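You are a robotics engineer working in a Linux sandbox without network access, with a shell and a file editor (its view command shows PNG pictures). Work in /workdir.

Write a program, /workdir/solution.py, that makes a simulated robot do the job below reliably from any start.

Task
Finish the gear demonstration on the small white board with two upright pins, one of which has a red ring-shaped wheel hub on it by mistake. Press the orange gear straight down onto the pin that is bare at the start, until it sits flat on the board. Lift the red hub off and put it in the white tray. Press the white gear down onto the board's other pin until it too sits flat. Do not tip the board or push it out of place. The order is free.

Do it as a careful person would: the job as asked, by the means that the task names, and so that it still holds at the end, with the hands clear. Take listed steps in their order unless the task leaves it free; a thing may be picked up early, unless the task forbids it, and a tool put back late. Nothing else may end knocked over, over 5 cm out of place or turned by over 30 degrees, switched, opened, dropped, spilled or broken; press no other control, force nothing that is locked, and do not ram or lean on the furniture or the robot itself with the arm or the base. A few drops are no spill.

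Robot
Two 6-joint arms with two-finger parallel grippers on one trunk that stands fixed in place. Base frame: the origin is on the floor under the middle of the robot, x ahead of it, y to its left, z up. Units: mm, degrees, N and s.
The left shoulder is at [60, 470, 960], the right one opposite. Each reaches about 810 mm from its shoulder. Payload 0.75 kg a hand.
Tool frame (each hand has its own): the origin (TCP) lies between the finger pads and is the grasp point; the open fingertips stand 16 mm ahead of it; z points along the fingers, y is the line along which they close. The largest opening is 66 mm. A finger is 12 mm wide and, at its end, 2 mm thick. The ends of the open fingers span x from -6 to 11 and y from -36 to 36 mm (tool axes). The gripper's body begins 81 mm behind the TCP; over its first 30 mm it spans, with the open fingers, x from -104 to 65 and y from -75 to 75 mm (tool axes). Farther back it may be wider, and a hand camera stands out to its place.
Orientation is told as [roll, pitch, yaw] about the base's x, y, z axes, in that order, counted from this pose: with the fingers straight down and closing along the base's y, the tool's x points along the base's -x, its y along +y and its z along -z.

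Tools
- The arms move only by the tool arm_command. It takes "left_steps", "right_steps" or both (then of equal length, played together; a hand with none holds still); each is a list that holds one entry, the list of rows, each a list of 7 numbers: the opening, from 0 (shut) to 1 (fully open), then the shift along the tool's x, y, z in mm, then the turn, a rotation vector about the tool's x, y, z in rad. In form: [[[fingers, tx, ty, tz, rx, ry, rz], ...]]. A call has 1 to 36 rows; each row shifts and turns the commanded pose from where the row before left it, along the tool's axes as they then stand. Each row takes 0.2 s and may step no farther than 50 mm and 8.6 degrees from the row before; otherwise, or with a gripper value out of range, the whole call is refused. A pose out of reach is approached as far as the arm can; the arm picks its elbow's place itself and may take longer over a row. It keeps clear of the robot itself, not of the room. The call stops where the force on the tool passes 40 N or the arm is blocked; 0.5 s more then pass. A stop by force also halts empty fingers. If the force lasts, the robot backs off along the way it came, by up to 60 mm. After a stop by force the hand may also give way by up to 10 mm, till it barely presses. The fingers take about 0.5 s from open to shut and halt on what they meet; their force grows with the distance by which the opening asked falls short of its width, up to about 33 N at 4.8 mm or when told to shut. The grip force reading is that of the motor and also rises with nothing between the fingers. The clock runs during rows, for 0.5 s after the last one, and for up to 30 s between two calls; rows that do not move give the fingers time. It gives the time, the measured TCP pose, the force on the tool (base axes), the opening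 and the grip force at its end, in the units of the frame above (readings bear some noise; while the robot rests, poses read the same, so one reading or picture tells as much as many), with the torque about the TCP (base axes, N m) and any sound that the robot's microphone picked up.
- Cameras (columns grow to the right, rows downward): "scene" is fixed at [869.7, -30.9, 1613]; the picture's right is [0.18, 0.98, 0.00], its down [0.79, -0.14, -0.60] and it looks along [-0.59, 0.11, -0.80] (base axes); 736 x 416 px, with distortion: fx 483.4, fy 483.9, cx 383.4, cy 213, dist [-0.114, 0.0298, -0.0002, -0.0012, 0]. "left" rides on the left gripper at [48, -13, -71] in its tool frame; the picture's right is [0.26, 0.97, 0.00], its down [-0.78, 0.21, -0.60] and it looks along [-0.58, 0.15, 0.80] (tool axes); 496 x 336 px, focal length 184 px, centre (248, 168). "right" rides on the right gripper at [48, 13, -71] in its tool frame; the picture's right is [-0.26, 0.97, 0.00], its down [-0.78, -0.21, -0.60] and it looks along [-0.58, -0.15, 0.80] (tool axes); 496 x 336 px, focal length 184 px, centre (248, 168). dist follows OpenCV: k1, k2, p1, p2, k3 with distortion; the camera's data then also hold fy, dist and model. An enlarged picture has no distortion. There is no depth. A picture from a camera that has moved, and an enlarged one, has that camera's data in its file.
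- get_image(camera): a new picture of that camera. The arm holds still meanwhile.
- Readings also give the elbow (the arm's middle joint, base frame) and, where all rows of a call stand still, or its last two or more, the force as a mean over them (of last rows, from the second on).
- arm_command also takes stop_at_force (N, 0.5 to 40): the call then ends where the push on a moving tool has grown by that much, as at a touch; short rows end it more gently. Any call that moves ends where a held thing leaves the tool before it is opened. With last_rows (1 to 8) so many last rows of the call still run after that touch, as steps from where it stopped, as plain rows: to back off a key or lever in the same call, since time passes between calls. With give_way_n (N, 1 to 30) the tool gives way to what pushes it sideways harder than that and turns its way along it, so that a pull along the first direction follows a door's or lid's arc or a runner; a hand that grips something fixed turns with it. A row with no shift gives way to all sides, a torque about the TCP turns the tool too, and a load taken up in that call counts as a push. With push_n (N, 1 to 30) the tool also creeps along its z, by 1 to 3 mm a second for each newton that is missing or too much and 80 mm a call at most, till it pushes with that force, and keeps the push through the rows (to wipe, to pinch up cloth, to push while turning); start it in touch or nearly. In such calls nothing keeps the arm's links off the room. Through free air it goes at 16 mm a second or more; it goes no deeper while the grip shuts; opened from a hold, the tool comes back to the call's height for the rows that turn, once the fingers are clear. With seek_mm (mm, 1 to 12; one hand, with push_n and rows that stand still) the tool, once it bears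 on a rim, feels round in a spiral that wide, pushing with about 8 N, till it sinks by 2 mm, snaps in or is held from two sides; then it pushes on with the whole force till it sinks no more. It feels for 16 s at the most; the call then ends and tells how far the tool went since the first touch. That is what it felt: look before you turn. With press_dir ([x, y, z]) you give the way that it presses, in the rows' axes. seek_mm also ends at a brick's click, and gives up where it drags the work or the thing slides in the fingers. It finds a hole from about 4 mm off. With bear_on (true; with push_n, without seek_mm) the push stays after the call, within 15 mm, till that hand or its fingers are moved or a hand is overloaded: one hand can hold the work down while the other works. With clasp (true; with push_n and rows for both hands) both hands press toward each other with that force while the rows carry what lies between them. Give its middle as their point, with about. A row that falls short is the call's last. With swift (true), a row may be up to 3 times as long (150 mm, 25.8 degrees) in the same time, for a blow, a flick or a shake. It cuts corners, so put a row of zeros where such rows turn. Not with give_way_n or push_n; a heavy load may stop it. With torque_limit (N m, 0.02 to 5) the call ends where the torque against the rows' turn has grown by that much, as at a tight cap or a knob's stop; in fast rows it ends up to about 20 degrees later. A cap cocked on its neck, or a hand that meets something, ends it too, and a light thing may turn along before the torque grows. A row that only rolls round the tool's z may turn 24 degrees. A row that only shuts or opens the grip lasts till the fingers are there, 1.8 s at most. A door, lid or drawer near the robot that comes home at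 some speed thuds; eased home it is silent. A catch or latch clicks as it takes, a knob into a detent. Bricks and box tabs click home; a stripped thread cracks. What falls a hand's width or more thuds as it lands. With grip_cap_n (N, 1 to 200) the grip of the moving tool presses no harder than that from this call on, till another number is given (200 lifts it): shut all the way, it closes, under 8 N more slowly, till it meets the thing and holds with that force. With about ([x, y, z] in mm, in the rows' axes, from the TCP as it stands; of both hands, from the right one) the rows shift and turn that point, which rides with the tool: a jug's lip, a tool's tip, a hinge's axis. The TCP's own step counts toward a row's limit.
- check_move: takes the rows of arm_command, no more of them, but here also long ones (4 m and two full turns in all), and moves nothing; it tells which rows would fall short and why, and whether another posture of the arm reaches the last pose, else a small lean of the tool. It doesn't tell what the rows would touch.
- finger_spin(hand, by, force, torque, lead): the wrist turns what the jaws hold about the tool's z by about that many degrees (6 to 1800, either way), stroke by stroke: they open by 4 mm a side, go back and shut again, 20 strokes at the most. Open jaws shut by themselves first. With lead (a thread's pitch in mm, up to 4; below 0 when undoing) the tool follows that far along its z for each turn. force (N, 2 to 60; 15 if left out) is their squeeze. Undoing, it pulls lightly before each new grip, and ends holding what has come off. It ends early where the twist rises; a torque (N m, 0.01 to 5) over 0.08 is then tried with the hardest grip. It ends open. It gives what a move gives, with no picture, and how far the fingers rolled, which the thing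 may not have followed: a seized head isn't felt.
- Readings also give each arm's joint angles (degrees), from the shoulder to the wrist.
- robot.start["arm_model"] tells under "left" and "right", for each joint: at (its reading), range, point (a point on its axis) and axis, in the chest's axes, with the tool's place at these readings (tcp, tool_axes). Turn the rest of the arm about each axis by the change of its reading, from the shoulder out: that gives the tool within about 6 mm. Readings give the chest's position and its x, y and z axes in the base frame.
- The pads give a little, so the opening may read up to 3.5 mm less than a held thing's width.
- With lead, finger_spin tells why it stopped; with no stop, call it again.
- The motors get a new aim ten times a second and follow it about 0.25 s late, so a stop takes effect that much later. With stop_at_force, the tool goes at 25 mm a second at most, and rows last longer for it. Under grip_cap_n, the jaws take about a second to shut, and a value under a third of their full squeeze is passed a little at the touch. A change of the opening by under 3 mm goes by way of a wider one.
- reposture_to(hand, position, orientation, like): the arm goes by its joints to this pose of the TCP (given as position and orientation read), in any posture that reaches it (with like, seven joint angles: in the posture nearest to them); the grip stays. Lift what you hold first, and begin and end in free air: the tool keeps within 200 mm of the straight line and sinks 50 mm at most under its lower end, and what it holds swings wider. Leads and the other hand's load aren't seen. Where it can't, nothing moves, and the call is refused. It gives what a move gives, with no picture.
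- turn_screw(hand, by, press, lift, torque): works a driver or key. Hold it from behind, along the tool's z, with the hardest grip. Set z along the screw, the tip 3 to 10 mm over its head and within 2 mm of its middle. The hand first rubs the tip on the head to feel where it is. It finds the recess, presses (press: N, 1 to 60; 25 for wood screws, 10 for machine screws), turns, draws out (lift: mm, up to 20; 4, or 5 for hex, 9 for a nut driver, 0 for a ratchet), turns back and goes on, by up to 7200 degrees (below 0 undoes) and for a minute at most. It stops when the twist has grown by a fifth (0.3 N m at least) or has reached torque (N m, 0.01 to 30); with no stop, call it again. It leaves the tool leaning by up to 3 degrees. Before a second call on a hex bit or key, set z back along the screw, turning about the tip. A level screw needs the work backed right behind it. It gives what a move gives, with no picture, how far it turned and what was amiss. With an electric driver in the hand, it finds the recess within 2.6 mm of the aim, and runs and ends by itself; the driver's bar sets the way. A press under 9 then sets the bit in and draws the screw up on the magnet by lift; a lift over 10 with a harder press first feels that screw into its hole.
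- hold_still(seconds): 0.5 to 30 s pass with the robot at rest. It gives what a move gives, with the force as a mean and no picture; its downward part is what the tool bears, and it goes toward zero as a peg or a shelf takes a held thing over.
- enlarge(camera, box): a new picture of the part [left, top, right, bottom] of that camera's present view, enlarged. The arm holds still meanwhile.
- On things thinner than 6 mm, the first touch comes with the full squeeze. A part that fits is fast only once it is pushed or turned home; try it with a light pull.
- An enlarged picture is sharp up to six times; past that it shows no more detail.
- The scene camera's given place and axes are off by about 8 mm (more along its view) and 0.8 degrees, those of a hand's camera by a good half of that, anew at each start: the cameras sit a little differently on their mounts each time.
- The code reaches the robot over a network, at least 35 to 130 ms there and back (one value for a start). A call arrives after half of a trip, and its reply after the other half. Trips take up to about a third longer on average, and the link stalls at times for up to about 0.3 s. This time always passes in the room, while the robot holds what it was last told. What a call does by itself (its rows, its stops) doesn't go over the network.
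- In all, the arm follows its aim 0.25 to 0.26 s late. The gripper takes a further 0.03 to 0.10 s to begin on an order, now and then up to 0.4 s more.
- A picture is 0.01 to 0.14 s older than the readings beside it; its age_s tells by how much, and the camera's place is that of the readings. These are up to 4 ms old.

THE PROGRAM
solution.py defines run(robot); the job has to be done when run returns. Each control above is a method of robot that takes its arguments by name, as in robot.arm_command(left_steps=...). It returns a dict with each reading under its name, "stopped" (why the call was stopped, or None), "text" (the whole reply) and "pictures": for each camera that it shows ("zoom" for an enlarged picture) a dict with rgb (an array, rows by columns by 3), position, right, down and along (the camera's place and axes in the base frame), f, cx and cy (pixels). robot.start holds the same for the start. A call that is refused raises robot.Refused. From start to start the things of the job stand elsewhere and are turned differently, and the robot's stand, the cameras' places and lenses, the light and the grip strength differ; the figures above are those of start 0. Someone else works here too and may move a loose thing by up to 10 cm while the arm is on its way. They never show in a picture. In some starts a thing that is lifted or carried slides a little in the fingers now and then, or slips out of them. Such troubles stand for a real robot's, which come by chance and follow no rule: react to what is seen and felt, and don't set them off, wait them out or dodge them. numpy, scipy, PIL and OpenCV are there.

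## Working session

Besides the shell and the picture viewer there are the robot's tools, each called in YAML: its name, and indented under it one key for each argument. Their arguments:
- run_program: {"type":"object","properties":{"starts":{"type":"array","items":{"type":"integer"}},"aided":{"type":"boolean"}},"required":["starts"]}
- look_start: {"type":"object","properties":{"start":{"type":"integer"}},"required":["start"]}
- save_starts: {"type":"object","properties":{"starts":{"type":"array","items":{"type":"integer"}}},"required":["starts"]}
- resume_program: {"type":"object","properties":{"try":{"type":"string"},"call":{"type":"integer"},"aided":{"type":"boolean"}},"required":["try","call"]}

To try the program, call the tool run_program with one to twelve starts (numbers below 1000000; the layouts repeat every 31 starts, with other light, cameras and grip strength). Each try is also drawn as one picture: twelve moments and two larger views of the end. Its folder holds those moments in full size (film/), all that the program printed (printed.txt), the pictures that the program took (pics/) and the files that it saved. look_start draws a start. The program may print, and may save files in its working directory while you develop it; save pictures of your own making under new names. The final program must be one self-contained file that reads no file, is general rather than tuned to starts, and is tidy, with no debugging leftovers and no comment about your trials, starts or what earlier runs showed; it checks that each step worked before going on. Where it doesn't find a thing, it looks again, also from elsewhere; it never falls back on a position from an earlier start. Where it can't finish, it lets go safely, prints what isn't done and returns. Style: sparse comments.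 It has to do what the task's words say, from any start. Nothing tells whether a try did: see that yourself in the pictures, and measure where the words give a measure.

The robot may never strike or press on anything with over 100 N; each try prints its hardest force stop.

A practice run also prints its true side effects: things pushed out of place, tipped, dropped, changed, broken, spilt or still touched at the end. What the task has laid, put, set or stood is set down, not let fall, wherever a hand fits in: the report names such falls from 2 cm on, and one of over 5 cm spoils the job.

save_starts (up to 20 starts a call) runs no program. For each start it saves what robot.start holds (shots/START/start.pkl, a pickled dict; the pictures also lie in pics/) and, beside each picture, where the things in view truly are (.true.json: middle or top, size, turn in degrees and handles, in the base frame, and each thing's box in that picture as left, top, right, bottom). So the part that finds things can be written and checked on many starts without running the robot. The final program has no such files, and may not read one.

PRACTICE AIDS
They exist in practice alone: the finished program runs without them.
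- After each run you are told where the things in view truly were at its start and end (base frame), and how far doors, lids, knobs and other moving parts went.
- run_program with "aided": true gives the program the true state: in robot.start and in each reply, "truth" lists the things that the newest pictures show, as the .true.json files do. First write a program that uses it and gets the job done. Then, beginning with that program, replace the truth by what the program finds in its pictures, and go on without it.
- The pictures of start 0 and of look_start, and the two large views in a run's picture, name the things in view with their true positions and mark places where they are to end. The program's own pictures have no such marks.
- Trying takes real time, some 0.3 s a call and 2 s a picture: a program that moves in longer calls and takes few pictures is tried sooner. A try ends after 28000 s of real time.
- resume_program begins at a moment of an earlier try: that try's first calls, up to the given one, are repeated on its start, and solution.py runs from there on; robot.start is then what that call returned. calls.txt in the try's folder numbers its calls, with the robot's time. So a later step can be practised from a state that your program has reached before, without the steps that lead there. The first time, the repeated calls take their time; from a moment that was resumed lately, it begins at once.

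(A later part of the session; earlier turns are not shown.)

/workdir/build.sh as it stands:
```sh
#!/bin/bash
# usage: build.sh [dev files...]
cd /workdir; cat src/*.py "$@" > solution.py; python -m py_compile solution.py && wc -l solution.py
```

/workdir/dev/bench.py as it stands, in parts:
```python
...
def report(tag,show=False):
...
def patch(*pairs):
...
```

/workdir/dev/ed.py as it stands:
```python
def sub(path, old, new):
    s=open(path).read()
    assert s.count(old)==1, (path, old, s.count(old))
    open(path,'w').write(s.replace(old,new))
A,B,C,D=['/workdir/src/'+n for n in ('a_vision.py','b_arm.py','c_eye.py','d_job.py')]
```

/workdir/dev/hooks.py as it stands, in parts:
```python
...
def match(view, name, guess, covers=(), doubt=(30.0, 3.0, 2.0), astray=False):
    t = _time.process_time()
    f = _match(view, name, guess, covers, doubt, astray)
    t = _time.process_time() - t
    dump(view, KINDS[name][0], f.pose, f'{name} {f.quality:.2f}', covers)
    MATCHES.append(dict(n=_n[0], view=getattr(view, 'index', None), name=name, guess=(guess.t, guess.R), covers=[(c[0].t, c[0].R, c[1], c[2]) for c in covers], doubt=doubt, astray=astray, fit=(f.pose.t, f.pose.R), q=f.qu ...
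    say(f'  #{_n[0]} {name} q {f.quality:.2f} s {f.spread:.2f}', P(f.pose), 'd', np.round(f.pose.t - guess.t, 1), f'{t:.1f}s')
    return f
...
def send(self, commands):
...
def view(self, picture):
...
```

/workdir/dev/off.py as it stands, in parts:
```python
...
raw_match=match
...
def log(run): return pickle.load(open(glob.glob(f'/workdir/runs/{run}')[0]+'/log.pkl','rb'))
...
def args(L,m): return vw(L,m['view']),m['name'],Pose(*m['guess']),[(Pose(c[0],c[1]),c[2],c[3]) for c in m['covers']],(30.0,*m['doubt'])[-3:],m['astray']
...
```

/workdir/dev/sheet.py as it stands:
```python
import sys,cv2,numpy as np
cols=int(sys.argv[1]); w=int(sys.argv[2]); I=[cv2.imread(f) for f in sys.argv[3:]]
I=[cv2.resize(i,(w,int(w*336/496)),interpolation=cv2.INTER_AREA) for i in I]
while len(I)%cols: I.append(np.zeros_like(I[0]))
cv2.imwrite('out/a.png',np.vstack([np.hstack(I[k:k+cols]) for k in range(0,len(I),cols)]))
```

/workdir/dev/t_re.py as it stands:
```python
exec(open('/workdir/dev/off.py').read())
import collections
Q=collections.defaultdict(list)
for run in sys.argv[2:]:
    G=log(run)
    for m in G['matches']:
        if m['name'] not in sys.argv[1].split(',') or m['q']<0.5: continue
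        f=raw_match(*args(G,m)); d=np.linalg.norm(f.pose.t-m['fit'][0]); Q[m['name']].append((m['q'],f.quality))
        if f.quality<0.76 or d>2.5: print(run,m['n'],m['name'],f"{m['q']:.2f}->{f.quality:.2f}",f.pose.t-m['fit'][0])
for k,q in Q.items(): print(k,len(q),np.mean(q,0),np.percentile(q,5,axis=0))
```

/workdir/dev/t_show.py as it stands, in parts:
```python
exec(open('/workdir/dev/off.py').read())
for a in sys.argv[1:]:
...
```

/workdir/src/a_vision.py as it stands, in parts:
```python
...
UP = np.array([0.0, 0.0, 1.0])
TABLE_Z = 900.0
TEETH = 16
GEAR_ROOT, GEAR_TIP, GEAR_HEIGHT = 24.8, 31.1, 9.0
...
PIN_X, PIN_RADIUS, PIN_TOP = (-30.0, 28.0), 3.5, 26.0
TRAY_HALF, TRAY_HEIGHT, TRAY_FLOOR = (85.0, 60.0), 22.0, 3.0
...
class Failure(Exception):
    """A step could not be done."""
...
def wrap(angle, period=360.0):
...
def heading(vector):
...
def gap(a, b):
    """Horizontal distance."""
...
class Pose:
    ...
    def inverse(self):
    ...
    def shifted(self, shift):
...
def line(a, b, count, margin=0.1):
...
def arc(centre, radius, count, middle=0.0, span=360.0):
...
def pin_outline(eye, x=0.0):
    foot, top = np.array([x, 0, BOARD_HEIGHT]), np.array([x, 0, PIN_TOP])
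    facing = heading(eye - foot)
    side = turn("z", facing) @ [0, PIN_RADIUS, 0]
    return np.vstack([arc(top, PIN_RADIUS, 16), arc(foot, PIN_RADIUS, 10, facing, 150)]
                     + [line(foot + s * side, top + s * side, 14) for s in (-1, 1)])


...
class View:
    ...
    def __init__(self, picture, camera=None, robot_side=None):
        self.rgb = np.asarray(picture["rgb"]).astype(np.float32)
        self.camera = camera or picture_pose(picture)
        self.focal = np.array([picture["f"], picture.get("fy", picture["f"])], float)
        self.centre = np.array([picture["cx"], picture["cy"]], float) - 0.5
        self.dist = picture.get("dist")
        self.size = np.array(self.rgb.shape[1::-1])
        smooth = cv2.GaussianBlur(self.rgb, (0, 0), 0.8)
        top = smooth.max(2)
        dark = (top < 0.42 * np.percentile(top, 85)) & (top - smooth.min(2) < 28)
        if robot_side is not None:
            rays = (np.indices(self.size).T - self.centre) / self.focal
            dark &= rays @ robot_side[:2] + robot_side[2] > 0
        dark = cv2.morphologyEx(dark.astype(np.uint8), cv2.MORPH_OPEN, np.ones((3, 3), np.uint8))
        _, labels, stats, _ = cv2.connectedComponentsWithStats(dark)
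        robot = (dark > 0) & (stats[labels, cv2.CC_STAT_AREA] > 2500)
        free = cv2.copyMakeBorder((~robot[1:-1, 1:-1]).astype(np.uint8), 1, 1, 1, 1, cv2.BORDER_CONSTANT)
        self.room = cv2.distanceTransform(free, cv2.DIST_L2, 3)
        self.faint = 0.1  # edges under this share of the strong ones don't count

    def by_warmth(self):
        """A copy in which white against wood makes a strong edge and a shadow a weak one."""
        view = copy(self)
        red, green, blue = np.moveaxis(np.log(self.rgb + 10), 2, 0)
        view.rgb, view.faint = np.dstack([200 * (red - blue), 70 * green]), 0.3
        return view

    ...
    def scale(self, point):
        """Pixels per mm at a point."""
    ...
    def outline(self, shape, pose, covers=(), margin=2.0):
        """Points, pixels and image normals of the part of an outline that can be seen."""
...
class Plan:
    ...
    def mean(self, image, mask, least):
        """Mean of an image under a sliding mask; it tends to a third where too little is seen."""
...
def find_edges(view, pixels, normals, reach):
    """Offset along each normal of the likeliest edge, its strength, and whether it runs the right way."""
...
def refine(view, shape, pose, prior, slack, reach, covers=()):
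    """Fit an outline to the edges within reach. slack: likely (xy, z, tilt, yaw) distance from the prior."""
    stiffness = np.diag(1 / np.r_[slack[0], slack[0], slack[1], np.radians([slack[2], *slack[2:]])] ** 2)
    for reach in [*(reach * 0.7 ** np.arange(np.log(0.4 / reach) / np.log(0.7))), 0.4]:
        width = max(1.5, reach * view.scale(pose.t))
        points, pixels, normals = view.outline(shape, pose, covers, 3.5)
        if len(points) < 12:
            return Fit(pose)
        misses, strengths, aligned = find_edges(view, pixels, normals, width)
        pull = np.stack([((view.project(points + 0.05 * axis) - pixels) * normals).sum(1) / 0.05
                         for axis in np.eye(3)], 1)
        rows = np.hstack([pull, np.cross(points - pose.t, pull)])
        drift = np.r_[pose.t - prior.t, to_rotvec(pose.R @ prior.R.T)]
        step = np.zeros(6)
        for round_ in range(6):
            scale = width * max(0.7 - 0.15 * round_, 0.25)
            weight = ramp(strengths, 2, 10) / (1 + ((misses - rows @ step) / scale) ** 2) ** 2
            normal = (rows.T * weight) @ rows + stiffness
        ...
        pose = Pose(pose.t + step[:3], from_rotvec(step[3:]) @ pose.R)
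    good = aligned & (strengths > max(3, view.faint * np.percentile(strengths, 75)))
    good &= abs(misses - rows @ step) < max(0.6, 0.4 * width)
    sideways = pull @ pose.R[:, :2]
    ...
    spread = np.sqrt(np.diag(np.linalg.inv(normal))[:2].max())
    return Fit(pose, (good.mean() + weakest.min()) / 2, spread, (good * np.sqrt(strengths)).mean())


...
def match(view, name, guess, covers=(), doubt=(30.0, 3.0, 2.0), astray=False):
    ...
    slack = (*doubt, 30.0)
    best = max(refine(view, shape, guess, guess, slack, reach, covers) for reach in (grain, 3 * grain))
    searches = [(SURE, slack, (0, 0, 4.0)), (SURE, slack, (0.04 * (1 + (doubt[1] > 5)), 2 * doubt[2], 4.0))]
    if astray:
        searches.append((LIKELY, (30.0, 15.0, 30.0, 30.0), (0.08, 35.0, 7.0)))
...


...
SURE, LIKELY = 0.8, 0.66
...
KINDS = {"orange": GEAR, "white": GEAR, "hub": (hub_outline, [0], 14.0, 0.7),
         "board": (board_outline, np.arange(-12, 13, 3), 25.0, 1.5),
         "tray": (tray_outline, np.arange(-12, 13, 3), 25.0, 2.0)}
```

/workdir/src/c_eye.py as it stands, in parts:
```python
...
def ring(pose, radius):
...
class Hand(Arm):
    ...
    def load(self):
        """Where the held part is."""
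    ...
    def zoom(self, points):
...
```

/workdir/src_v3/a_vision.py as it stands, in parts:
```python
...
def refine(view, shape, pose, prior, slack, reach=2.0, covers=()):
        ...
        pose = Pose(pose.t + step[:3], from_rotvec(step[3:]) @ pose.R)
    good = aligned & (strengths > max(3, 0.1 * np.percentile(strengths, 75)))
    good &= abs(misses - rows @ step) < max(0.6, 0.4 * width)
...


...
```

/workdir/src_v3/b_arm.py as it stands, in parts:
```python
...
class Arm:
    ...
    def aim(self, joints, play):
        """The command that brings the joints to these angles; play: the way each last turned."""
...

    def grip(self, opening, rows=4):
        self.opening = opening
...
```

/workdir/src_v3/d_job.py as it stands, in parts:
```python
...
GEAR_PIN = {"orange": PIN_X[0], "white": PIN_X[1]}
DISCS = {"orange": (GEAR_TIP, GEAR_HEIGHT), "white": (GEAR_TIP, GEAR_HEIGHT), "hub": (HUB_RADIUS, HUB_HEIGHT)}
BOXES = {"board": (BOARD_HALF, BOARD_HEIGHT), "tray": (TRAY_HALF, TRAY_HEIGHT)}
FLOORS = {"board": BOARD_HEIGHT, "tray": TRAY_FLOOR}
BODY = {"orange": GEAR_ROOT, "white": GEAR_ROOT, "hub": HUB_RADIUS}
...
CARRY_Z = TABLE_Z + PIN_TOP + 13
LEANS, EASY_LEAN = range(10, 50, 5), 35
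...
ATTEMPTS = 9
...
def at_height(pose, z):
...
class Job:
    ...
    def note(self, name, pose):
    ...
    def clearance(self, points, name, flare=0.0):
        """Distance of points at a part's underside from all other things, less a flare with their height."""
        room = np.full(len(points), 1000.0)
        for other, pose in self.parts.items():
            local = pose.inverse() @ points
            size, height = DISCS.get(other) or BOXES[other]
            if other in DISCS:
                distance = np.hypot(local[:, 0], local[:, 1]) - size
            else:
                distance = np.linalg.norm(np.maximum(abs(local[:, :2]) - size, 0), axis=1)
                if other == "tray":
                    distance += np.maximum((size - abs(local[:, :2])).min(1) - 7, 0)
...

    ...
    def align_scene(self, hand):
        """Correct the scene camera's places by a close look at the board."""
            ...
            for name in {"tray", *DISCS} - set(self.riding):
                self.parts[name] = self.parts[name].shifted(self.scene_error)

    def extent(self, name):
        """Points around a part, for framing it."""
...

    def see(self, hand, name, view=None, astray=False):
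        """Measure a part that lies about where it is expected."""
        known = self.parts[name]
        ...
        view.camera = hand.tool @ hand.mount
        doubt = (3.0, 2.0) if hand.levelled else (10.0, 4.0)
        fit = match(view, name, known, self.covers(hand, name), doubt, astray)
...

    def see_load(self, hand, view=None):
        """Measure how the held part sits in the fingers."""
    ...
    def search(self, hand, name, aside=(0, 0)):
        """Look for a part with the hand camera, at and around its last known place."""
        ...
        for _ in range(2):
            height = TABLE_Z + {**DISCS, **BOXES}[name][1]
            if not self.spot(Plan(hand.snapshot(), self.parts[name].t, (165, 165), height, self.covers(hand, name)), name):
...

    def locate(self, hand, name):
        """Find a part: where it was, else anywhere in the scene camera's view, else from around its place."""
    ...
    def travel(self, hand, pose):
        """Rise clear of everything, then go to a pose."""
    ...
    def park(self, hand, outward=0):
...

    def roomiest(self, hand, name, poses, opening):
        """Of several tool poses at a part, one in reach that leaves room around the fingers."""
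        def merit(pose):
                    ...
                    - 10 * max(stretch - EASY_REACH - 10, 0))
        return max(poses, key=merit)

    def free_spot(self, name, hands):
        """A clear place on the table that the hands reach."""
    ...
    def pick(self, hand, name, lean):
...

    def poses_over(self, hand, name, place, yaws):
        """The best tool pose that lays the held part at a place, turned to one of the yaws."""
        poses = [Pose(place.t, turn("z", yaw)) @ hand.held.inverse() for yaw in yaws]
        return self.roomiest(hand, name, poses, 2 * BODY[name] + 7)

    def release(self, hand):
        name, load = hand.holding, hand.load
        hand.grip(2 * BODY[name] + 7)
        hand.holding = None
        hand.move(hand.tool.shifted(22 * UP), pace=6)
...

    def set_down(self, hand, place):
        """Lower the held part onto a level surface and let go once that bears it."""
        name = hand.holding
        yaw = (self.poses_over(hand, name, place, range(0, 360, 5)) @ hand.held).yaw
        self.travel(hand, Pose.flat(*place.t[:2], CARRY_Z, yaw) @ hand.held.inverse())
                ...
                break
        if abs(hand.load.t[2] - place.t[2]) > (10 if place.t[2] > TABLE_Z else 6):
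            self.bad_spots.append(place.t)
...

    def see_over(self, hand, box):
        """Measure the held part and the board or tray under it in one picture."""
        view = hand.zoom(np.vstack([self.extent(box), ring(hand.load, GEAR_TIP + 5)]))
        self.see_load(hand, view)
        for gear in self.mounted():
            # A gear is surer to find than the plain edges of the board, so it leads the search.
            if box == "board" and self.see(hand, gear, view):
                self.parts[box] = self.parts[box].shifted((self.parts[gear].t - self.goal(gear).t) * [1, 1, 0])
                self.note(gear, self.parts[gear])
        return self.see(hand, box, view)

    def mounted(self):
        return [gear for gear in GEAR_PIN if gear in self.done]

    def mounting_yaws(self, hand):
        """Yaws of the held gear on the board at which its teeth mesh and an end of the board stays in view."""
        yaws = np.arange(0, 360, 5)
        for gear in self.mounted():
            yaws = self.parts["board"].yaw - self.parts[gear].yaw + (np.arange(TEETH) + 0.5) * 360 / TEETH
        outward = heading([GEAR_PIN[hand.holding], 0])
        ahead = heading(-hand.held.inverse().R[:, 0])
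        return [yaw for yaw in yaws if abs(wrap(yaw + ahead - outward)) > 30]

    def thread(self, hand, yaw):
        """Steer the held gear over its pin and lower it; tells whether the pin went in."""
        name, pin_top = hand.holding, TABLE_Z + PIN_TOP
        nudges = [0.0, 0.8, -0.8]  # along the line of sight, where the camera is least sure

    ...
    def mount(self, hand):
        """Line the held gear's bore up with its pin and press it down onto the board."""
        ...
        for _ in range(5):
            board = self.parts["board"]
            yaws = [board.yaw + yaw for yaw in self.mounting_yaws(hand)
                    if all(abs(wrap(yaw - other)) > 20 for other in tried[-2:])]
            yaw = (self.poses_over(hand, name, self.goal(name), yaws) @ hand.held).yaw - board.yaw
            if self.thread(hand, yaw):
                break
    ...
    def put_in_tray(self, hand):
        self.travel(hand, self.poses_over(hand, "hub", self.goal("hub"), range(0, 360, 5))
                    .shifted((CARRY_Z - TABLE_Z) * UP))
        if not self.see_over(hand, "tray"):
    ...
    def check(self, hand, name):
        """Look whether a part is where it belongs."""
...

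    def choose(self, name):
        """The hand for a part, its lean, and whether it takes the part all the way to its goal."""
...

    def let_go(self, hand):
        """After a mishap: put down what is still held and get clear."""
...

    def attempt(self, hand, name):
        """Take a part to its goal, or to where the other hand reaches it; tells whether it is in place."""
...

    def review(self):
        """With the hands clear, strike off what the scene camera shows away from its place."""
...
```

```bash
cd /workdir && cat > dev/t_good.py <<'EOF'
exec(open('/workdir/dev/off.py').read())
k=0
for a in sys.argv[1:]:
    run,ns=a.split(':'); G=log(run); M={m['n']:m for m in G['matches']}
    for n in ns.split(','):
        A=args(G,M[int(n)]); f=raw_match(*A); v=A[0].by_warmth() if A[1]=='board' else A[0]
        pts,px,nm=v.outline(KINDS[A[1]][0],f.pose,A[3],3.5); w=max(1.5,0.4*v.scale(f.pose.t)); mi,st,al=find_edges(v,px,nm,w)
        thr=max(3,v.faint*np.percentile(st,75)); print(run,n,f'q {f.quality:.2f}',len(st),'pct',np.percentile(st,[10,25,50,75,90]),'thr',thr)
        img=cv2.resize(np.clip(A[0].rgb,0,255).astype(np.uint8)[...,::-1],None,fx=2,fy=2)
        for u,m,s,l in zip(px,mi,st,al):
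            c=(255,0,0) if s<=thr else (0,0,255) if abs(m)>max(.6,.4*w) else (255,0,255) if not l else (0,160,0)
            cv2.circle(img,(int(u[0]*2+1),int(u[1]*2+1)),2,c,-1)
        k+=1; cv2.putText(img,f'{run} {n} {f.quality:.2f}',(5,30),0,1,(255,0,255),2); cv2.imwrite(f'g{k:02d}.jpg',img)
EOF
python dev/t_good.py 018_start100:1 018_start104:17,18,34 018_start108:1 018_start103:1 && python dev/sheet.py 2 930 out/f/*.jpg
```

```text
018_start100 1 q 0.47 255 pct [ 4.09 10.11 28.6  32.13 36.89] thr 9.6378
018_start104 17 q 0.48 154 pct [ 5.12 10.35 21.75 26.74 30.38] thr 8.023397
018_start104 18 q 0.50 154 pct [ 4.14  7.37 24.21 29.53 33.41] thr 8.857848
018_start104 34 q 0.68 268 pct [13.69 29.01 33.85 44.24 60.93] thr 13.2709055
018_start108 1 q 0.68 198 pct [ 9.89 18.13 28.52 37.46 49.  ] thr 11.237785
018_start103 1 q 0.70 250 pct [ 9.47 33.38 39.95 44.23 57.36] thr 13.269406
```

View /workdir/out/a.png

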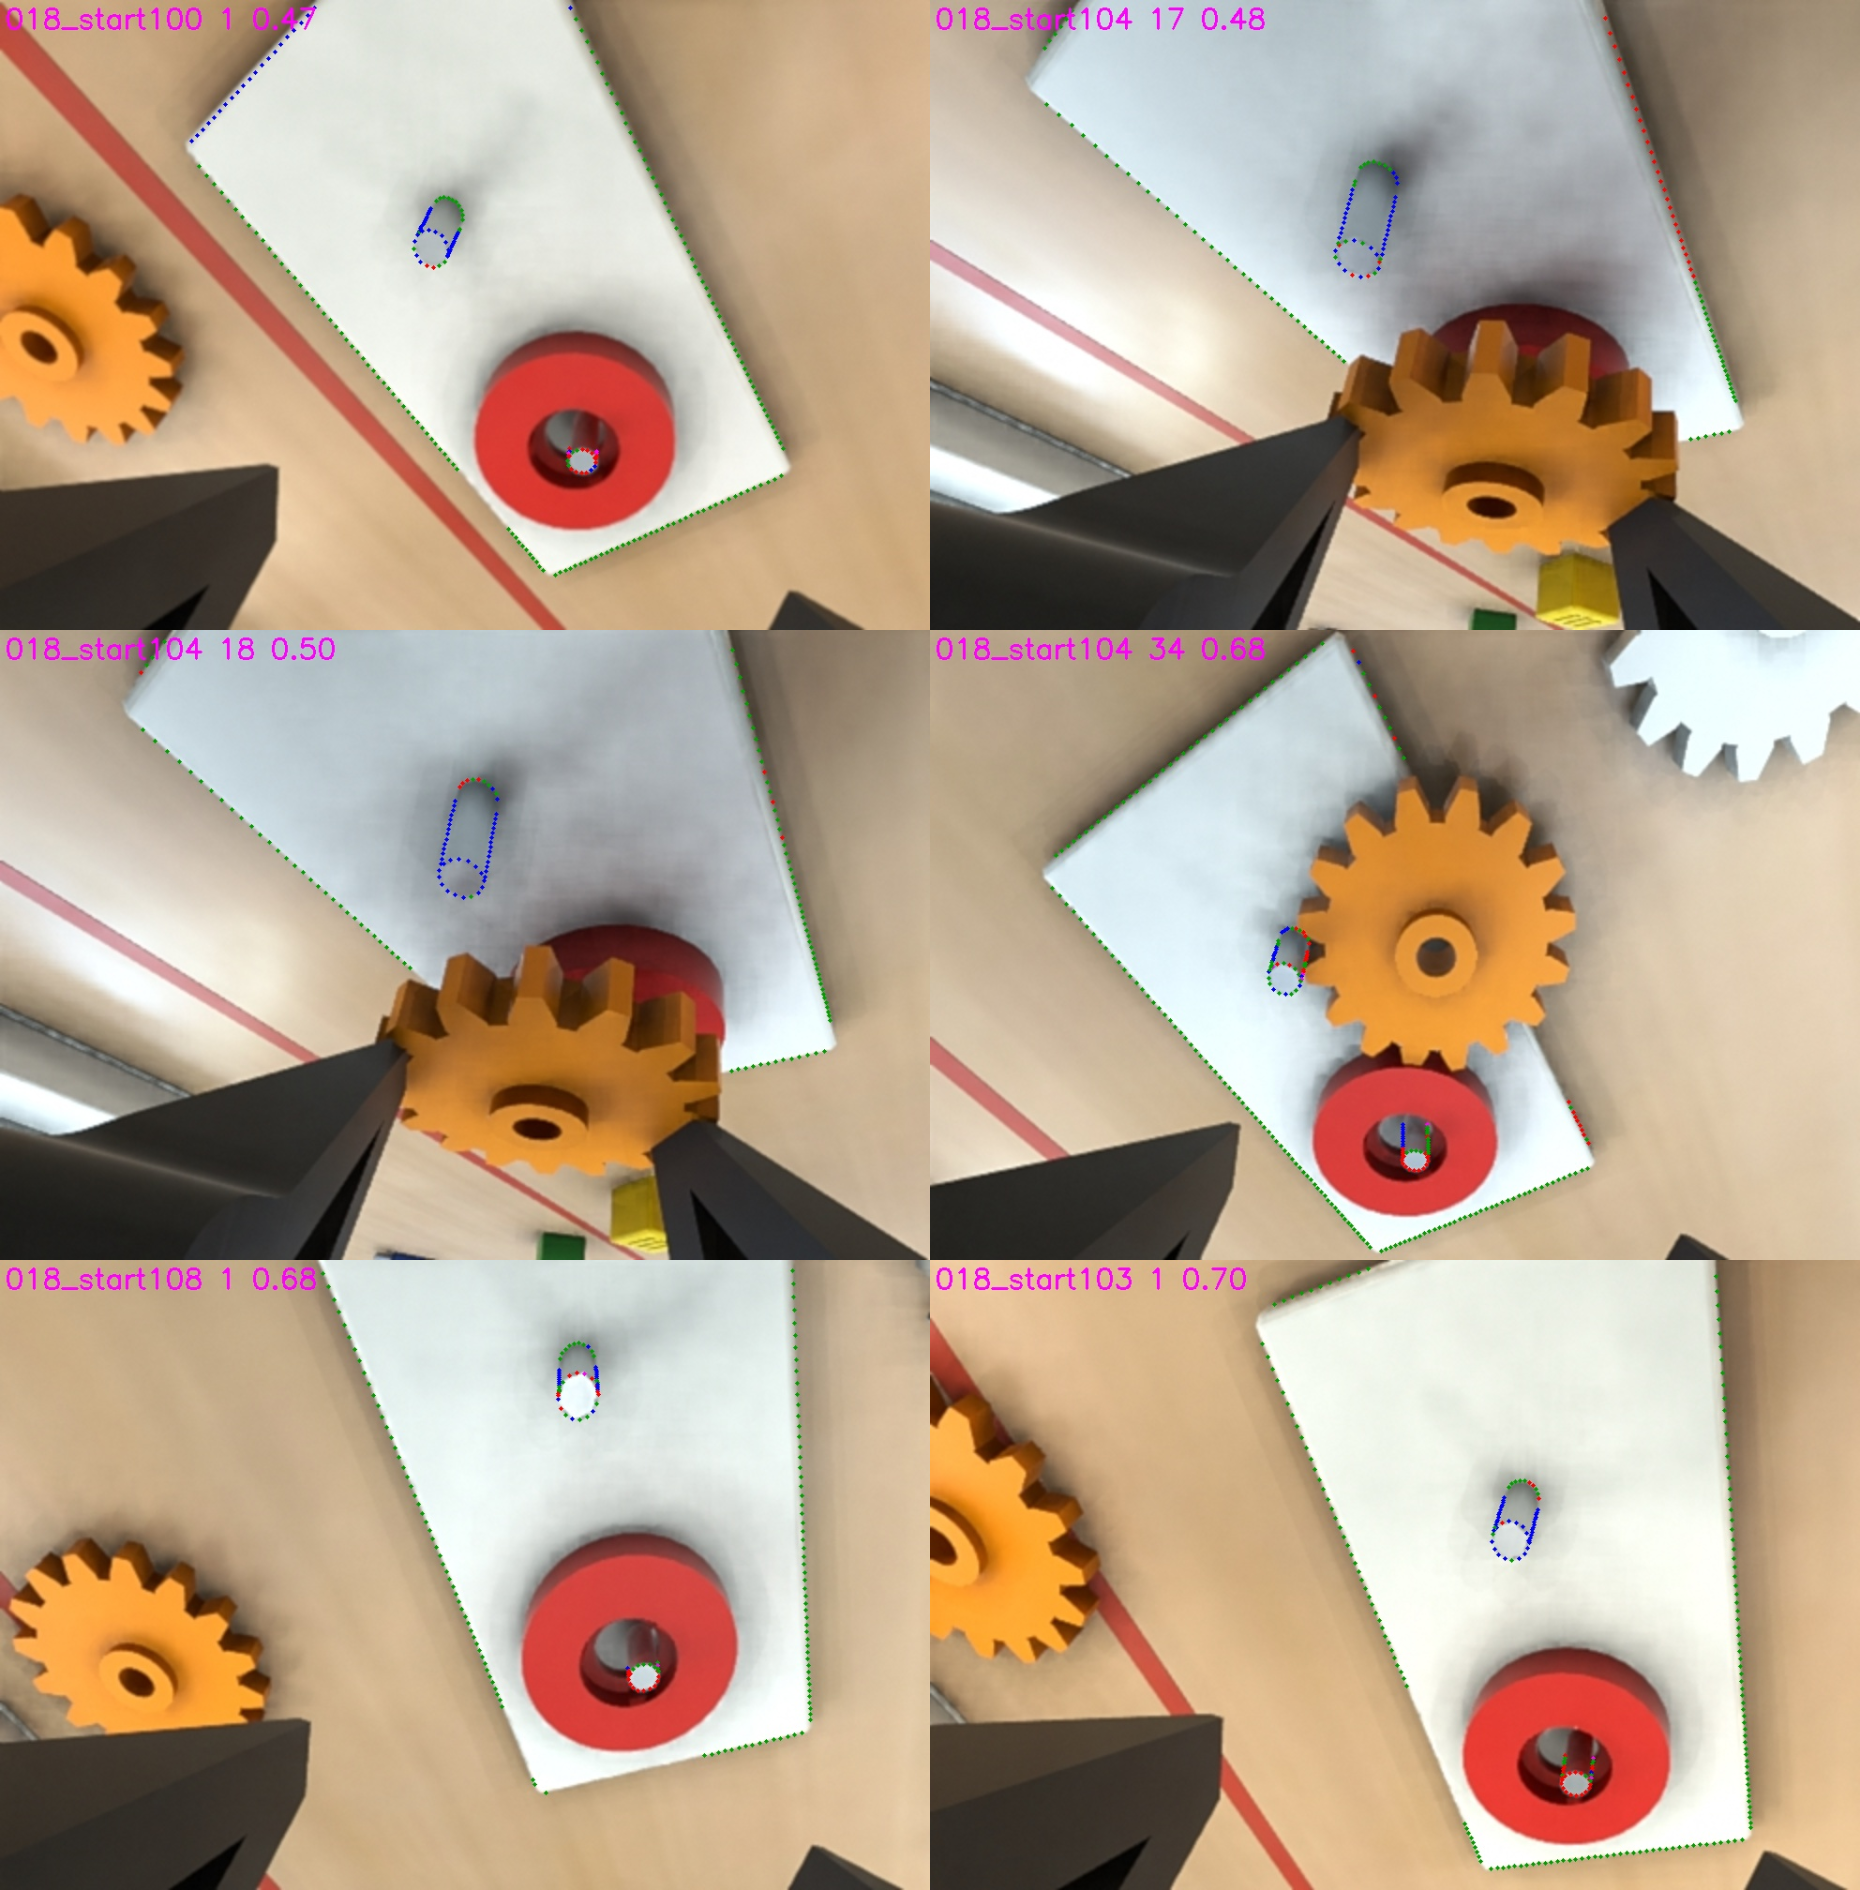

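```bash
cd /workdir && python - <<'EOF'
exec(open('/workdir/dev/ed.py').read())
sub(A,"        self.faint = 0.1  # edges under this share of the strong ones don't count\n","")
sub(A,"view.rgb, view.faint = np.dstack([200 * (red - blue), 70 * green]), 0.3","view.rgb = np.dstack([200 * (red - blue), 80 * green])")
sub(A,"view.faint * np.perc","0.1 * np.perc")
sub(A,'''    return np.vstack([arc(top, PIN_RADIUS, 16), arc(foot, PIN_RADIUS, 10, facing, 150)]
                     + [line(foot + s * side, top + s * side, 14) for s in (-1, 1)])''','''    return np.vstack([arc(top, PIN_RADIUS, 12), arc(foot, PIN_RADIUS, 6, facing, 150)]
                     + [line(foot + s * side, top + s * side, 6) for s in (-1, 1)])''')
sub('dev/t_good.py','v.faint','0.1')
EOF
cat > dev/b1.py <<'EOF'
exec(open('/workdir/dev/bench.py').read())
report('now',True)
EOF
time python dev/b1.py; time python dev/t_re.py board 018_start100 018_start104 018_start103 018_start108 016_start30 016_start17 018_start102 018_start107 017_start35
```

```text
now orange 222 rejected 0 gross 2 q 0.95 0.86 err [ 0.12 -0.   -0.24] [0.43 0.4  0.84] t 0.35
    016_start17 41 [ 0.94  0.06  2.19 -2.42  2.7 ]
    018_start104 32 [ 0.8   0.15 -4.15 -2.6  -0.32]
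now white 213 rejected 8 gross 6 q 0.94 0.82 err [ 0.18  0.04 -0.03] [0.57 0.51 0.39] t 0.53
    016_start12 32 [ 1.   29.88  4.37 -4.18 -0.71]
    016_start17 75 [ 0.9   0.21 -3.28 -3.3   0.74]
    016_start17 75 [ 1.    2.08  0.57 -0.51 -0.01]
    016_start22 63 [ 1.    2.79  1.35 -0.08 -0.05]
    016_start22 63 [ 1.    2.86  0.98 -0.81 -0.35]
    016_start22 70 [ 0.71  0.19 -3.77  3.93  2.54]
    016_start22 86 [ 0.89  0.21 -2.01  4.19  1.9 ]
    016_start30 36 [ 0.89  0.15 -0.59  3.76 -0.62]
    016_start30 36 [ 0.96  0.14 -0.58  3.79 -0.63]
    016_start30 36 [ 0.96  0.14 -0.59  3.78 -0.61]
    017_start35 48 [ 0.64  0.37 -0.79 -1.31 -0.07]
    018_start108 32 [ 1.   29.96  1.7   0.51 -0.81]
    018_start108 35 [ 1.   29.98  4.7   0.07 -0.51]
    018_start108 35 [ 1.    2.41  0.51 -0.74 -0.86]
018_start104 10 board 0.85->0.98 [-3.09 -0.28 -0.21]
018_start104 12 board 0.81->1.00 [-2.85 -0.28 -0.03]
018_start104 14 board 0.94->0.86 [-2.61 -0.35  1.5 ]
018_start104 16 board 0.85->0.99 [-3.01 -0.28 -0.13]
018_start104 17 board 0.58->0.65 [-0.   0.2  0.2]
018_start104 20 board 0.85->0.97 [-3.87 -0.84 -0.33]
018_start104 22 board 0.84->0.99 [-3.7  -0.9  -0.25]
018_start104 24 board 0.78->0.99 [-2.96 -0.43  0.12]
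018_start104 26 board 0.79->0.86 [-2.9  -0.52  0.57]
018_start104 28 board 0.83->0.92 [-2.93 -0.3   0.47]
018_start104 30 board 0.82->0.92 [-2.94 -0.32  0.52]
018_start104 32 board 0.82->0.96 [-2.83 -0.29  0.49]
018_start103 37 board 0.83->0.97 [-0.98  3.47 -3.55]
016_start17 29 board 0.86->0.87 [-1.36  0.67  6.97]
016_start17 43 board 0.96->0.86 [-0.01 -0.07 -4.06]
016_start17 78 board 0.71->0.65 [-0.19  0.05  0.14]
018_start102 49 board 0.73->0.70 [5.25 0.24 8.2 ]
018_start102 50 board 0.81->0.97 [-0.2  -0.43  3.42]
018_start102 51 board 0.91->0.90 [-1.56  0.6  -3.72]
017_start35 44 board 0.59->0.72 [-0.47  3.15  1.94]
board 144 [0.87 0.92] [0.71 0.78]
real	1m42.642s
user	3m16.352s
sys	0m2.596s

real	1m22.482s
user	1m26.139s
sys	0m4.850s
```

```bash
cd /workdir && cat > dev/b1.py <<'EOF'
exec(open('/workdir/dev/bench.py').read())
patch(("searches = [(SURE, slack, (0, 0, 4.0))","searches = [(1.1, slack, (0, 0, 4.0))"))
report('always',True)
patch(("searches = [(SURE, slack, (0, 0, 4.0))","searches = [(1.1, slack, (0, 0, 4.0))"),("(good * np.sqrt(strengths)).mean()","(good * np.minimum(strengths, 25)).mean()"))
report('always+lin',True)
EOF
time python dev/b1.py
```

```text
always orange 222 rejected 0 gross 1 q 0.95 0.86 err [ 0.14 -0.01 -0.18] [0.39 0.41 0.5 ] t 0.71
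    016_start17 41 [ 0.94  0.06  2.19 -2.42  2.7 ]
always white 213 rejected 8 gross 5 q 0.94 0.82 err [ 0.18  0.04 -0.03] [0.57 0.52 0.38] t 0.81
    016_start12 32 [ 1.   29.88  4.37 -4.18 -0.71]
    016_start17 75 [ 0.9   0.21 -3.28 -3.3   0.74]
    016_start17 75 [ 1.    2.08  0.57 -0.51 -0.01]
    016_start22 63 [ 1.    2.79  1.36 -0.08 -0.06]
    016_start22 63 [ 1.    2.86  0.98 -0.81 -0.35]
    016_start22 70 [ 0.71  0.19 -3.77  3.93  2.54]
    016_start30 36 [ 0.89  0.15 -0.59  3.76 -0.62]
    016_start30 36 [ 0.96  0.14 -0.59  3.79 -0.62]
    016_start30 36 [ 0.96  0.14 -0.59  3.78 -0.61]
    017_start35 48 [ 0.64  0.37 -0.79 -1.31 -0.07]
    018_start108 32 [ 1.   29.96  1.7   0.51 -0.81]
    018_start108 35 [ 1.    2.43  0.49 -0.66 -0.87]
    018_start108 35 [ 1.    2.41  0.53 -0.73 -0.87]
always+lin orange 222 rejected 0 gross 1 q 0.95 0.86 err [ 0.14 -0.01 -0.19] [0.39 0.41 0.5 ] t 0.65
    016_start17 41 [ 0.94  0.06  2.19 -2.42  2.7 ]
always+lin white 213 rejected 8 gross 5 q 0.94 0.82 err [ 0.18  0.04 -0.03] [0.57 0.52 0.38] t 0.68
    016_start12 32 [ 1.   29.89  4.36 -4.16 -0.71]
    016_start17 75 [ 0.9   0.21 -3.28 -3.3   0.74]
    016_start17 75 [ 1.    2.08  0.58 -0.5  -0.01]
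    016_start22 63 [ 1.    2.79  1.36 -0.08 -0.06]
    016_start22 63 [ 1.    2.86  0.98 -0.81 -0.35]
    016_start22 70 [ 0.71  0.19 -3.77  3.93  2.54]
    016_start30 36 [ 0.89  0.15 -0.59  3.77 -0.63]
    016_start30 36 [ 0.96  0.14 -0.58  3.79 -0.63]
    016_start30 36 [ 0.96  0.14 -0.59  3.78 -0.61]
    017_start35 48 [ 0.64  0.37 -0.79 -1.31 -0.07]
    018_start108 32 [ 1.   29.96  1.7   0.51 -0.81]
    018_start108 35 [ 1.    2.43  0.49 -0.66 -0.87]
    018_start108 35 [ 1.    2.41  0.53 -0.73 -0.87]
real	5m24.549s
user	10m22.307s
sys	0m10.475s
```

```bash
cd /workdir && python - <<'EOF'
exec(open('/workdir/dev/ed.py').read())
sub(A,'''    searches = [(SURE, slack, (0, 0, 4.0)), (SURE, slack, (0.04 * (1 + (doubt[1] > 5)), 2 * doubt[2], 4.0))]
''','''    searches = [(1.0 if name == "board" else SURE, slack, (0, 0, 4.0)),
                (SURE, slack, (0.04 * (1 + (doubt[1] > 5)), 2 * doubt[2], 4.0))]
''')

# arm: relax before opening
sub(B,'''    def grip(self, opening, rows=4):''','''    def relax(self):
        """Stay put, but stop pressing."""
        self.play = np.zeros(6)
        self.send([self.aim(self.joints, self.play)])

    def grip(self, opening, rows=4):''')
sub(D,'''        name, load = hand.holding, hand.load
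        hand.grip(''','''        name, load = hand.holding, hand.load
        hand.relax()
        hand.grip(''')

# pins as obstacles
sub(D,'''        room = np.full(len(points), 1000.0)
        for other, pose in self.parts.items():
            local = pose.inverse() @ points
            size, height = DISCS.get(other) or BOXES[other]
            if other in DISCS:
                distance = np.hypot(local[:, 0], local[:, 1]) - size
            else:
''','''        room = np.full(len(points), 1000.0)
        pins = [("pin", self.parts["board"] @ Pose((x, 0, 0))) for x in PIN_X]
        for other, pose in [*self.parts.items(), *pins]:
            local = pose.inverse() @ points
            size, height = SIZES[other]
            if other not in BOXES:
                distance = np.hypot(local[:, 0], local[:, 1]) - size
            else:
''')
sub(D,'''FLOORS = {''','''SIZES = {**DISCS, **BOXES, "pin": (PIN_RADIUS, PIN_TOP)}
FLOORS = {''')
sub(D,"height = TABLE_Z + {**DISCS, **BOXES}[name][1]","height = TABLE_Z + SIZES[name][1]")

sub(D,'''                self.parts[name] = self.parts[name].shifted(self.scene_error)
''','''                self.parts[name] = self.parts[name].shifted(self.scene_error)
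        self.see(hand, "hub")
''')

sub(D,'''    def see(self, hand, name, view=None, astray=False):
        """Measure a part that lies about where it is expected."""''','''    def see(self, hand, name, view=None, astray=False, within=30.0):
        """Measure a part that lies about where it is expected."""''')
sub(D,"doubt = (3.0, 2.0) if hand.levelled else (10.0, 4.0)","doubt = (within, 3.0, 2.0) if hand.levelled else (within, 10.0, 4.0)")

sub(D,'''        if abs(hand.load.t[2] - place.t[2]) > (10 if place.t[2] > TABLE_Z else 6):''','''        if abs(hand.load.t[2] - place.t[2]) > 10:''')

s=open(D).read()
i,j=s.index('    def see_over('),s.index('    def thread(')
s=s[:i]+'''    def see_over(self, hand, box):
        """Measure the held part and the board or tray under it in one picture."""
        view = hand.zoom(np.vstack([self.extent(box), ring(hand.load, GEAR_TIP + 5)]))
        self.see_load(hand, view)
        for gear in self.mounted():
            # A gear is surer to find than the plain edges of the board, so it leads the search.
            if box == "board" and self.see(hand, gear, view):
                self.parts[box] = self.parts[box].shifted((self.parts[gear].t - self.goal(gear).t) * [1, 1, 0])
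                self.note(gear, self.parts[gear])
                return self.see(hand, box, view, within=0.95)
        return self.see(hand, box, view)

    def mounted(self):
        return [gear for gear in GEAR_PIN if gear in self.done]

    def mounting_yaw(self, hand, tried):
        """A yaw of the held gear on the board at which its teeth mesh, best with the board's end in view."""
        name, board = hand.holding, self.parts["board"]
        yaws = np.arange(0, 360, 5)
        for gear in self.mounted():
            yaws = board.yaw - self.parts[gear].yaw + (np.arange(TEETH) + 0.5) * 360 / TEETH
        sight = heading(-(hand.held.inverse() @ hand.mount.t)) - heading([GEAR_PIN[name], 0])
        penalties = [3 * (abs(wrap(yaw + sight)) < 36) + 1.5 * sum(abs(wrap(yaw - other)) < 15 for other in tried)
                     for yaw in yaws]
        return (self.poses_over(hand, name, self.goal(name), yaws + board.yaw, penalties) @ hand.held).yaw - board.yaw

'''+s[j:]
open(D,'w').write(s)
sub(D,'''            board = self.parts["board"]
            yaws = [board.yaw + yaw for yaw in self.mounting_yaws(hand)
                    if all(abs(wrap(yaw - other)) > 20 for other in tried[-2:])]
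            yaw = (self.poses_over(hand, name, self.goal(name), yaws) @ hand.held).yaw - board.yaw
''','''            board, yaw = self.parts["board"], self.mounting_yaw(hand, tried)
''')
sub(D,'''    def roomiest(self, hand, name, poses, opening):''','''    def roomiest(self, hand, name, poses, opening, penalties=0):''')
sub(D,'''        return max(poses, key=merit)''','''        return poses[np.argmax(np.subtract([merit(pose) for pose in poses], penalties))]''')
sub(D,'''    def poses_over(self, hand, name, place, yaws):''','''    def pose_over(self, hand, place, yaws=range(0, 360, 5), penalties=0):''')
sub(D,'''        return self.roomiest(hand, name, poses, 2 * BODY[name] + 7)''','''        return self.roomiest(hand, hand.holding, poses, 2 * BODY[hand.holding] + 7, penalties)''')
sub(D,"self.poses_over(hand, name, place, range(0, 360, 5))","self.pose_over(hand, place)")
sub(D,"self.poses_over(hand, name, self.goal(name), yaws + board.yaw, penalties)","self.pose_over(hand, self.goal(name), yaws + board.yaw, penalties)")
sub(D,'''        self.travel(hand, self.poses_over(hand, "hub", self.goal("hub"), range(0, 360, 5))
                    .shifted((CARRY_Z - TABLE_Z) * UP))''','''        self.travel(hand, self.pose_over(hand, self.goal("hub")).shifted((CARRY_Z - TABLE_Z) * UP))''')

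s=open(D).read()
i,j=s.index('    def choose('),s.index('    def let_go(')
s=s[:i]+'''    def route(self, hand, name):
        """The lean with which a hand takes a part, and whether it goes all the way to the goal."""
        source, goal = self.parts[name].t, self.goal(name).t
        lean = self.lean(hand, source, goal)
        if lean <= max(min(self.lean(other, goal) for other in self.hands), EASY_LEAN):
            return lean, True
        return self.lean(hand, source, self.free_spot(name, self.hands).t), False

    def choose(self, name, present=None):
        """The hand for a part; one that is already there is kept if it does nearly as well."""
        def cost(hand):
            lean, direct = self.route(hand, name)
            return lean + 100 * (not direct) - 3 * (hand is present), gap(hand.shoulder, self.parts[name].t)
        return min(self.hands, key=cost)

'''+s[j:]
i,j=s.index('    def attempt('),s.index('    def review(')
s=s[:i]+'''    def approach(self, hand, name):
        for other in self.hands:
            if other is not hand:
                self.park(other)
        if not any(other.levelled for other in self.hands):
            self.align_scene(hand)
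        self.locate(hand, name)

    def carry(self, hand, name):
        """Take a part to its goal, or to where the other hand reaches it; tells whether it is in place."""
        near = gap(self.parts[name].t, self.goal(name).t) < (TRAY_HALF[0] if name == "hub" else BODY[name])
        if near and self.check(hand, name):
            return True
        lean, direct = self.route(hand, name)
        if lean == np.inf:
            raise Failure(f"the {name} or its place is out of reach")
        self.pick(hand, name, lean)
        if not direct:
            self.set_down(hand, self.free_spot(name, self.hands))
            return False
        if name == "hub":
            self.put_in_tray(hand)
        else:
            self.mount(hand)
        return self.check(hand, name)

    def bring(self, name):
        trouble = f"the {name} does not stay in place"
        for _ in range(ATTEMPTS):
            hand = self.choose(name)
            try:
                self.approach(hand, name)
                better = self.choose(name, hand)
                if better is not hand:
                    hand = better
                    self.approach(hand, name)
                if self.carry(hand, name):
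                    self.note(name, at_height(self.parts[name], self.goal(name).t[2]))
                    self.done.add(name)
                    return
            except Failure as failure:
                trouble = failure
                self.let_go(hand)
        raise Failure(trouble)

'''+s[j:]
s=s.replace("- 3 * (hand is present)","- 6 * (hand is present)")
open(D,'w').write(s)
EOF
./build.sh dev/hooks.py; grep -n "poses_over\|mounting_yaws" src/*.py dev/hooks.py
```

```text
1367 solution.py
```

run_program:
  starts: [109,104,102]
  aided: true

```text
start 109: the program ran to its end; ended at 158 s after 100 calls; force stops 0; side effects: none; picture: runs/019_start109/film.png
truly, at the start (base frame, mm): bored gear middle [344.0, -57.0, 904.0], turned 3.0 degrees; first gear pin top [409.0, 70.0, 908.0], turned -90.0 degrees; wheel hub middle [467.0, 66.0, 913.0], turned 0.0 degrees; white sorting tray top [429.0, -170.0, 903.0], turned 0.0 degrees; bored gear middle [440.0, 202.0, 904.0], turned 113.0 degrees; second gear pin top [467.0, 70.0, 908.0], turned -90.0 degrees; sorting tray middle [429.0, -170.0, 911.0], turned 0.0 degrees; gear board middle [439.0, 70.0, 913.0], turned 0.0 degrees; printed cube middle [609.0, 20.0, 914.0], turned 25.0 degrees; second island drawer middle [486.0, 251.0, 784.0], slid to 0.0 (shut 0.0, open 312.0); printed cube middle [679.0, -70.0, 914.0], turned 50.0 degrees; third island drawer middle [486.0, -333.0, 784.0], slid to 0.0 (shut 0.0, open 312.0)
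truly, at the end (base frame, mm): bored gear middle [408.0, 69.0, 912.0], turned 19.0 degrees; first gear pin top [408.0, 70.0, 908.0], turned -91.0 degrees; wheel hub middle [425.0, -170.0, 908.0], turned -35.0 degrees; white sorting tray top [429.0, -170.0, 903.0], turned 0.0 degrees; bored gear middle [467.0, 68.0, 912.0], turned 133.0 degrees; second gear pin top [466.0, 69.0, 908.0], turned -91.0 degrees; sorting tray middle [429.0, -170.0, 911.0], turned 0.0 degrees; glue stick middle [640.0, 350.0, 948.0], turned 0.0 degrees; third island drawer middle [486.0, -333.0, 784.0], slid to 0.0 (shut 0.0, open 312.0); second island drawer middle [486.0, 251.0, 784.0], slid to 0.0 (shut 0.0, open 312.0); gear board middle [438.0, 69.0, 913.0], turned -1.0 degrees
truly, parts that move: second island drawer slides from 0 (shut) to 312 (open) mm: 0 at the start, 0 to 0 on the way, 0 at the end; third island drawer slides from 0 (shut) to 312 (open) mm: 0 at the start, 0 to 0 on the way, 0 at the end; white printer model dial turns from 0 (shut) to 60 (open) degrees: -0 at the start, -0 to -0 on the way, -0 at the end; second pull-out board slides from 0 (shut) to 300 (open) mm: 0 at the start, 0 to 0 on the way, 0 at the end; wheel hub rib slides from 0 (shut) to 2 (open) mm: -0 at the start, -0 to -0 on the way, -0 at the end; third pull-out board slides from 0 (shut) to 300 (open) mm: 0 at the start, 0 to 0 on the way, 0 at the end
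Done: both gears sit on their pins, the hub is in the tray.

start 104: the program ran to its end; ended at 173 s after 106 calls; force stops 0; side effects: none; picture: runs/019_start104/film.png
truly, at the start (base frame, mm): bored gear middle [397.0, -66.0, 904.0], turned 161.0 degrees; first gear pin top [452.0, 70.0, 908.0], turned -90.0 degrees; wheel hub middle [510.0, 66.0, 913.0], turned 0.0 degrees; white sorting tray top [472.0, -170.0, 903.0], turned 0.0 degrees; bored gear middle [444.0, 179.0, 904.0], turned -99.0 degrees; second gear pin top [510.0, 70.0, 908.0], turned -90.0 degrees; sorting tray middle [472.0, -170.0, 911.0], turned 0.0 degrees; gear board middle [482.0, 70.0, 913.0], turned 0.0 degrees; second island drawer middle [536.0, 251.0, 784.0], slid to 0.0 (shut 0.0, open 312.0); printed cube middle [652.0, 20.0, 914.0], turned 25.0 degrees
truly, at the end (base frame, mm): bored gear middle [451.0, 68.0, 912.0], turned 176.0 degrees; first gear pin top [451.0, 69.0, 908.0], turned -90.0 degrees; wheel hub middle [470.0, -170.0, 908.0], turned -39.0 degrees; white sorting tray top [472.0, -170.0, 903.0], turned 0.0 degrees; bored gear middle [508.0, 68.0, 912.0], turned -91.0 degrees; second gear pin top [509.0, 69.0, 908.0], turned -90.0 degrees; sorting tray middle [472.0, -170.0, 911.0], turned 0.0 degrees; third island drawer middle [536.0, -333.0, 784.0], slid to 0.0 (shut 0.0, open 312.0); glue stick middle [690.0, 350.0, 948.0], turned 0.0 degrees; second island drawer middle [536.0, 251.0, 784.0], slid to 0.0 (shut 0.0, open 312.0); gear board middle [481.0, 69.0, 913.0], turned 0.0 degrees
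truly, parts that move: second island drawer slides from 0 (shut) to 312 (open) mm: 0 at the start, 0 to 0 on the way, 0 at the end; third island drawer slides from 0 (shut) to 312 (open) mm: 0 at the start, 0 to 0 on the way, 0 at the end; second pull-out board slides from 0 (shut) to 300 (open) mm: 0 at the start, 0 to 0 on the way, 0 at the end; wheel hub rib slides from 0 (shut) to 2 (open) mm: -0 at the start, -0 to -0 on the way, -0 at the end; third pull-out board slides from 0 (shut) to 300 (open) mm: 0 at the start, 0 to 0 on the way, 0 at the end
Done: both gears sit on their pins, the hub is in the tray.

start 102: the simulator could not run this start; take another
```

```bash
cd /workdir && python dev/rep.py '019*'; python dev/t_bias.py '019*'; grep -A4 -B1 RELEASE runs/019_start104/trace.txt | grep -v "TRUE gear (" | cut -c1-130; grep -n -i "!!" runs/019*/trace.txt | cut -c1-200; sed -n 1,12p runs/019_start104/trace.txt >/dev/null; ls runs | tail -4
```

```text
  55.1      l n7 tool [455.3  87.5 933.4] cmd-read [ 2.4 -1.7  7.3] F [ 2.2 -2.8  8.8] w 47.6
  55.1 RELEASE left
  55.9      l n1 tool [455.9  87.8 933.2] cmd-read [ 4.1 -2.9 24.1] F [ 2.8 -2.5 -2.3] w 47.6
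--
  81.5      l n3 tool [393.6 -33.9 923.2] cmd-read [ 1.4 -2.8 20.2] F [ 11.6 -15.1   6.9] w 50.2
  81.5 RELEASE left
  81.5        TRUE wheel hub (386.0, -47.0, 906.0, -23.0, 1)
  82.3      l n1 tool [393.8 -34.1 923.2] cmd-read [ 4.1 -2.4 28.2] F [ 12.6 -18.2   3.3] w 50.2
  82.3        TRUE wheel hub (387.0, -46.0, 905.0, -23.0, 0)
  84.1      l n4 tool [394.4 -33.6 923.1] cmd-read [ 3.5 -2.9 28.3] F [ 11.4 -16.3   2.4] w 59.3
--
 115.8      r n3 tool [ 471.6 -167.1  924.5] cmd-read [1.2 0.2 2.2] F [ 9.7  9.2 16.8] w 50.3
 115.8 RELEASE right
 115.8        TRUE wheel hub (470.0, -170.0, 909.0, -39.0, 0)
 116.6      r n1 tool [ 471.7 -167.1  924.7] cmd-read [ 3.2  2.9 21. ] F [ 5.5  3.5 -1. ] w 50.3
 116.6        TRUE wheel hub (470.0, -170.0, 908.0, -39.0, 0)
 118.0      r n4 tool [ 471.5 -167.   924.9] cmd-read [ 3.4  2.8 20.8] F [ 3.9  3.  -1.9] w 59.5
--
 162.8      l n7 tool [513.   79.5 928.5] cmd-read [ 1.1 -2.8 10.2] F [ 3.3 -1.9  8.1] w 48.1
 162.8 RELEASE left
 163.6      l n1 tool [513.3  79.2 928.5] cmd-read [ 3.4 -2.5 28.5] F [-4.5  5.5 -3.9] w 48.1
018_start109
019_start102
019_start104
019_start109Traceback (most recent call last):
  File "/workdir/dev/rep.py", line 3, in <module>
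    L=open(run+'/trace.txt').read().split('\n')
      ~~~~^^^^^^^^^^^^^^^^^^
FileNotFoundError: [Errno 2] No such file or directory: '/workdir/runs/019_start102/trace.txt'
Traceback (most recent call last):
  File "/workdir/dev/t_bias.py", line 5, in <module>
    L=open(run+'/trace.txt').read().split('\n'); G=pickle.load(open(run+'/log.pkl','rb')); M={m['n']:m for m in G['matches']}
      ~~~~^^^^^^^^^^^^^^^^^^
FileNotFoundError: [Errno 2] No such file or directory: '/workdir/runs/019_start102/trace.txt'
```

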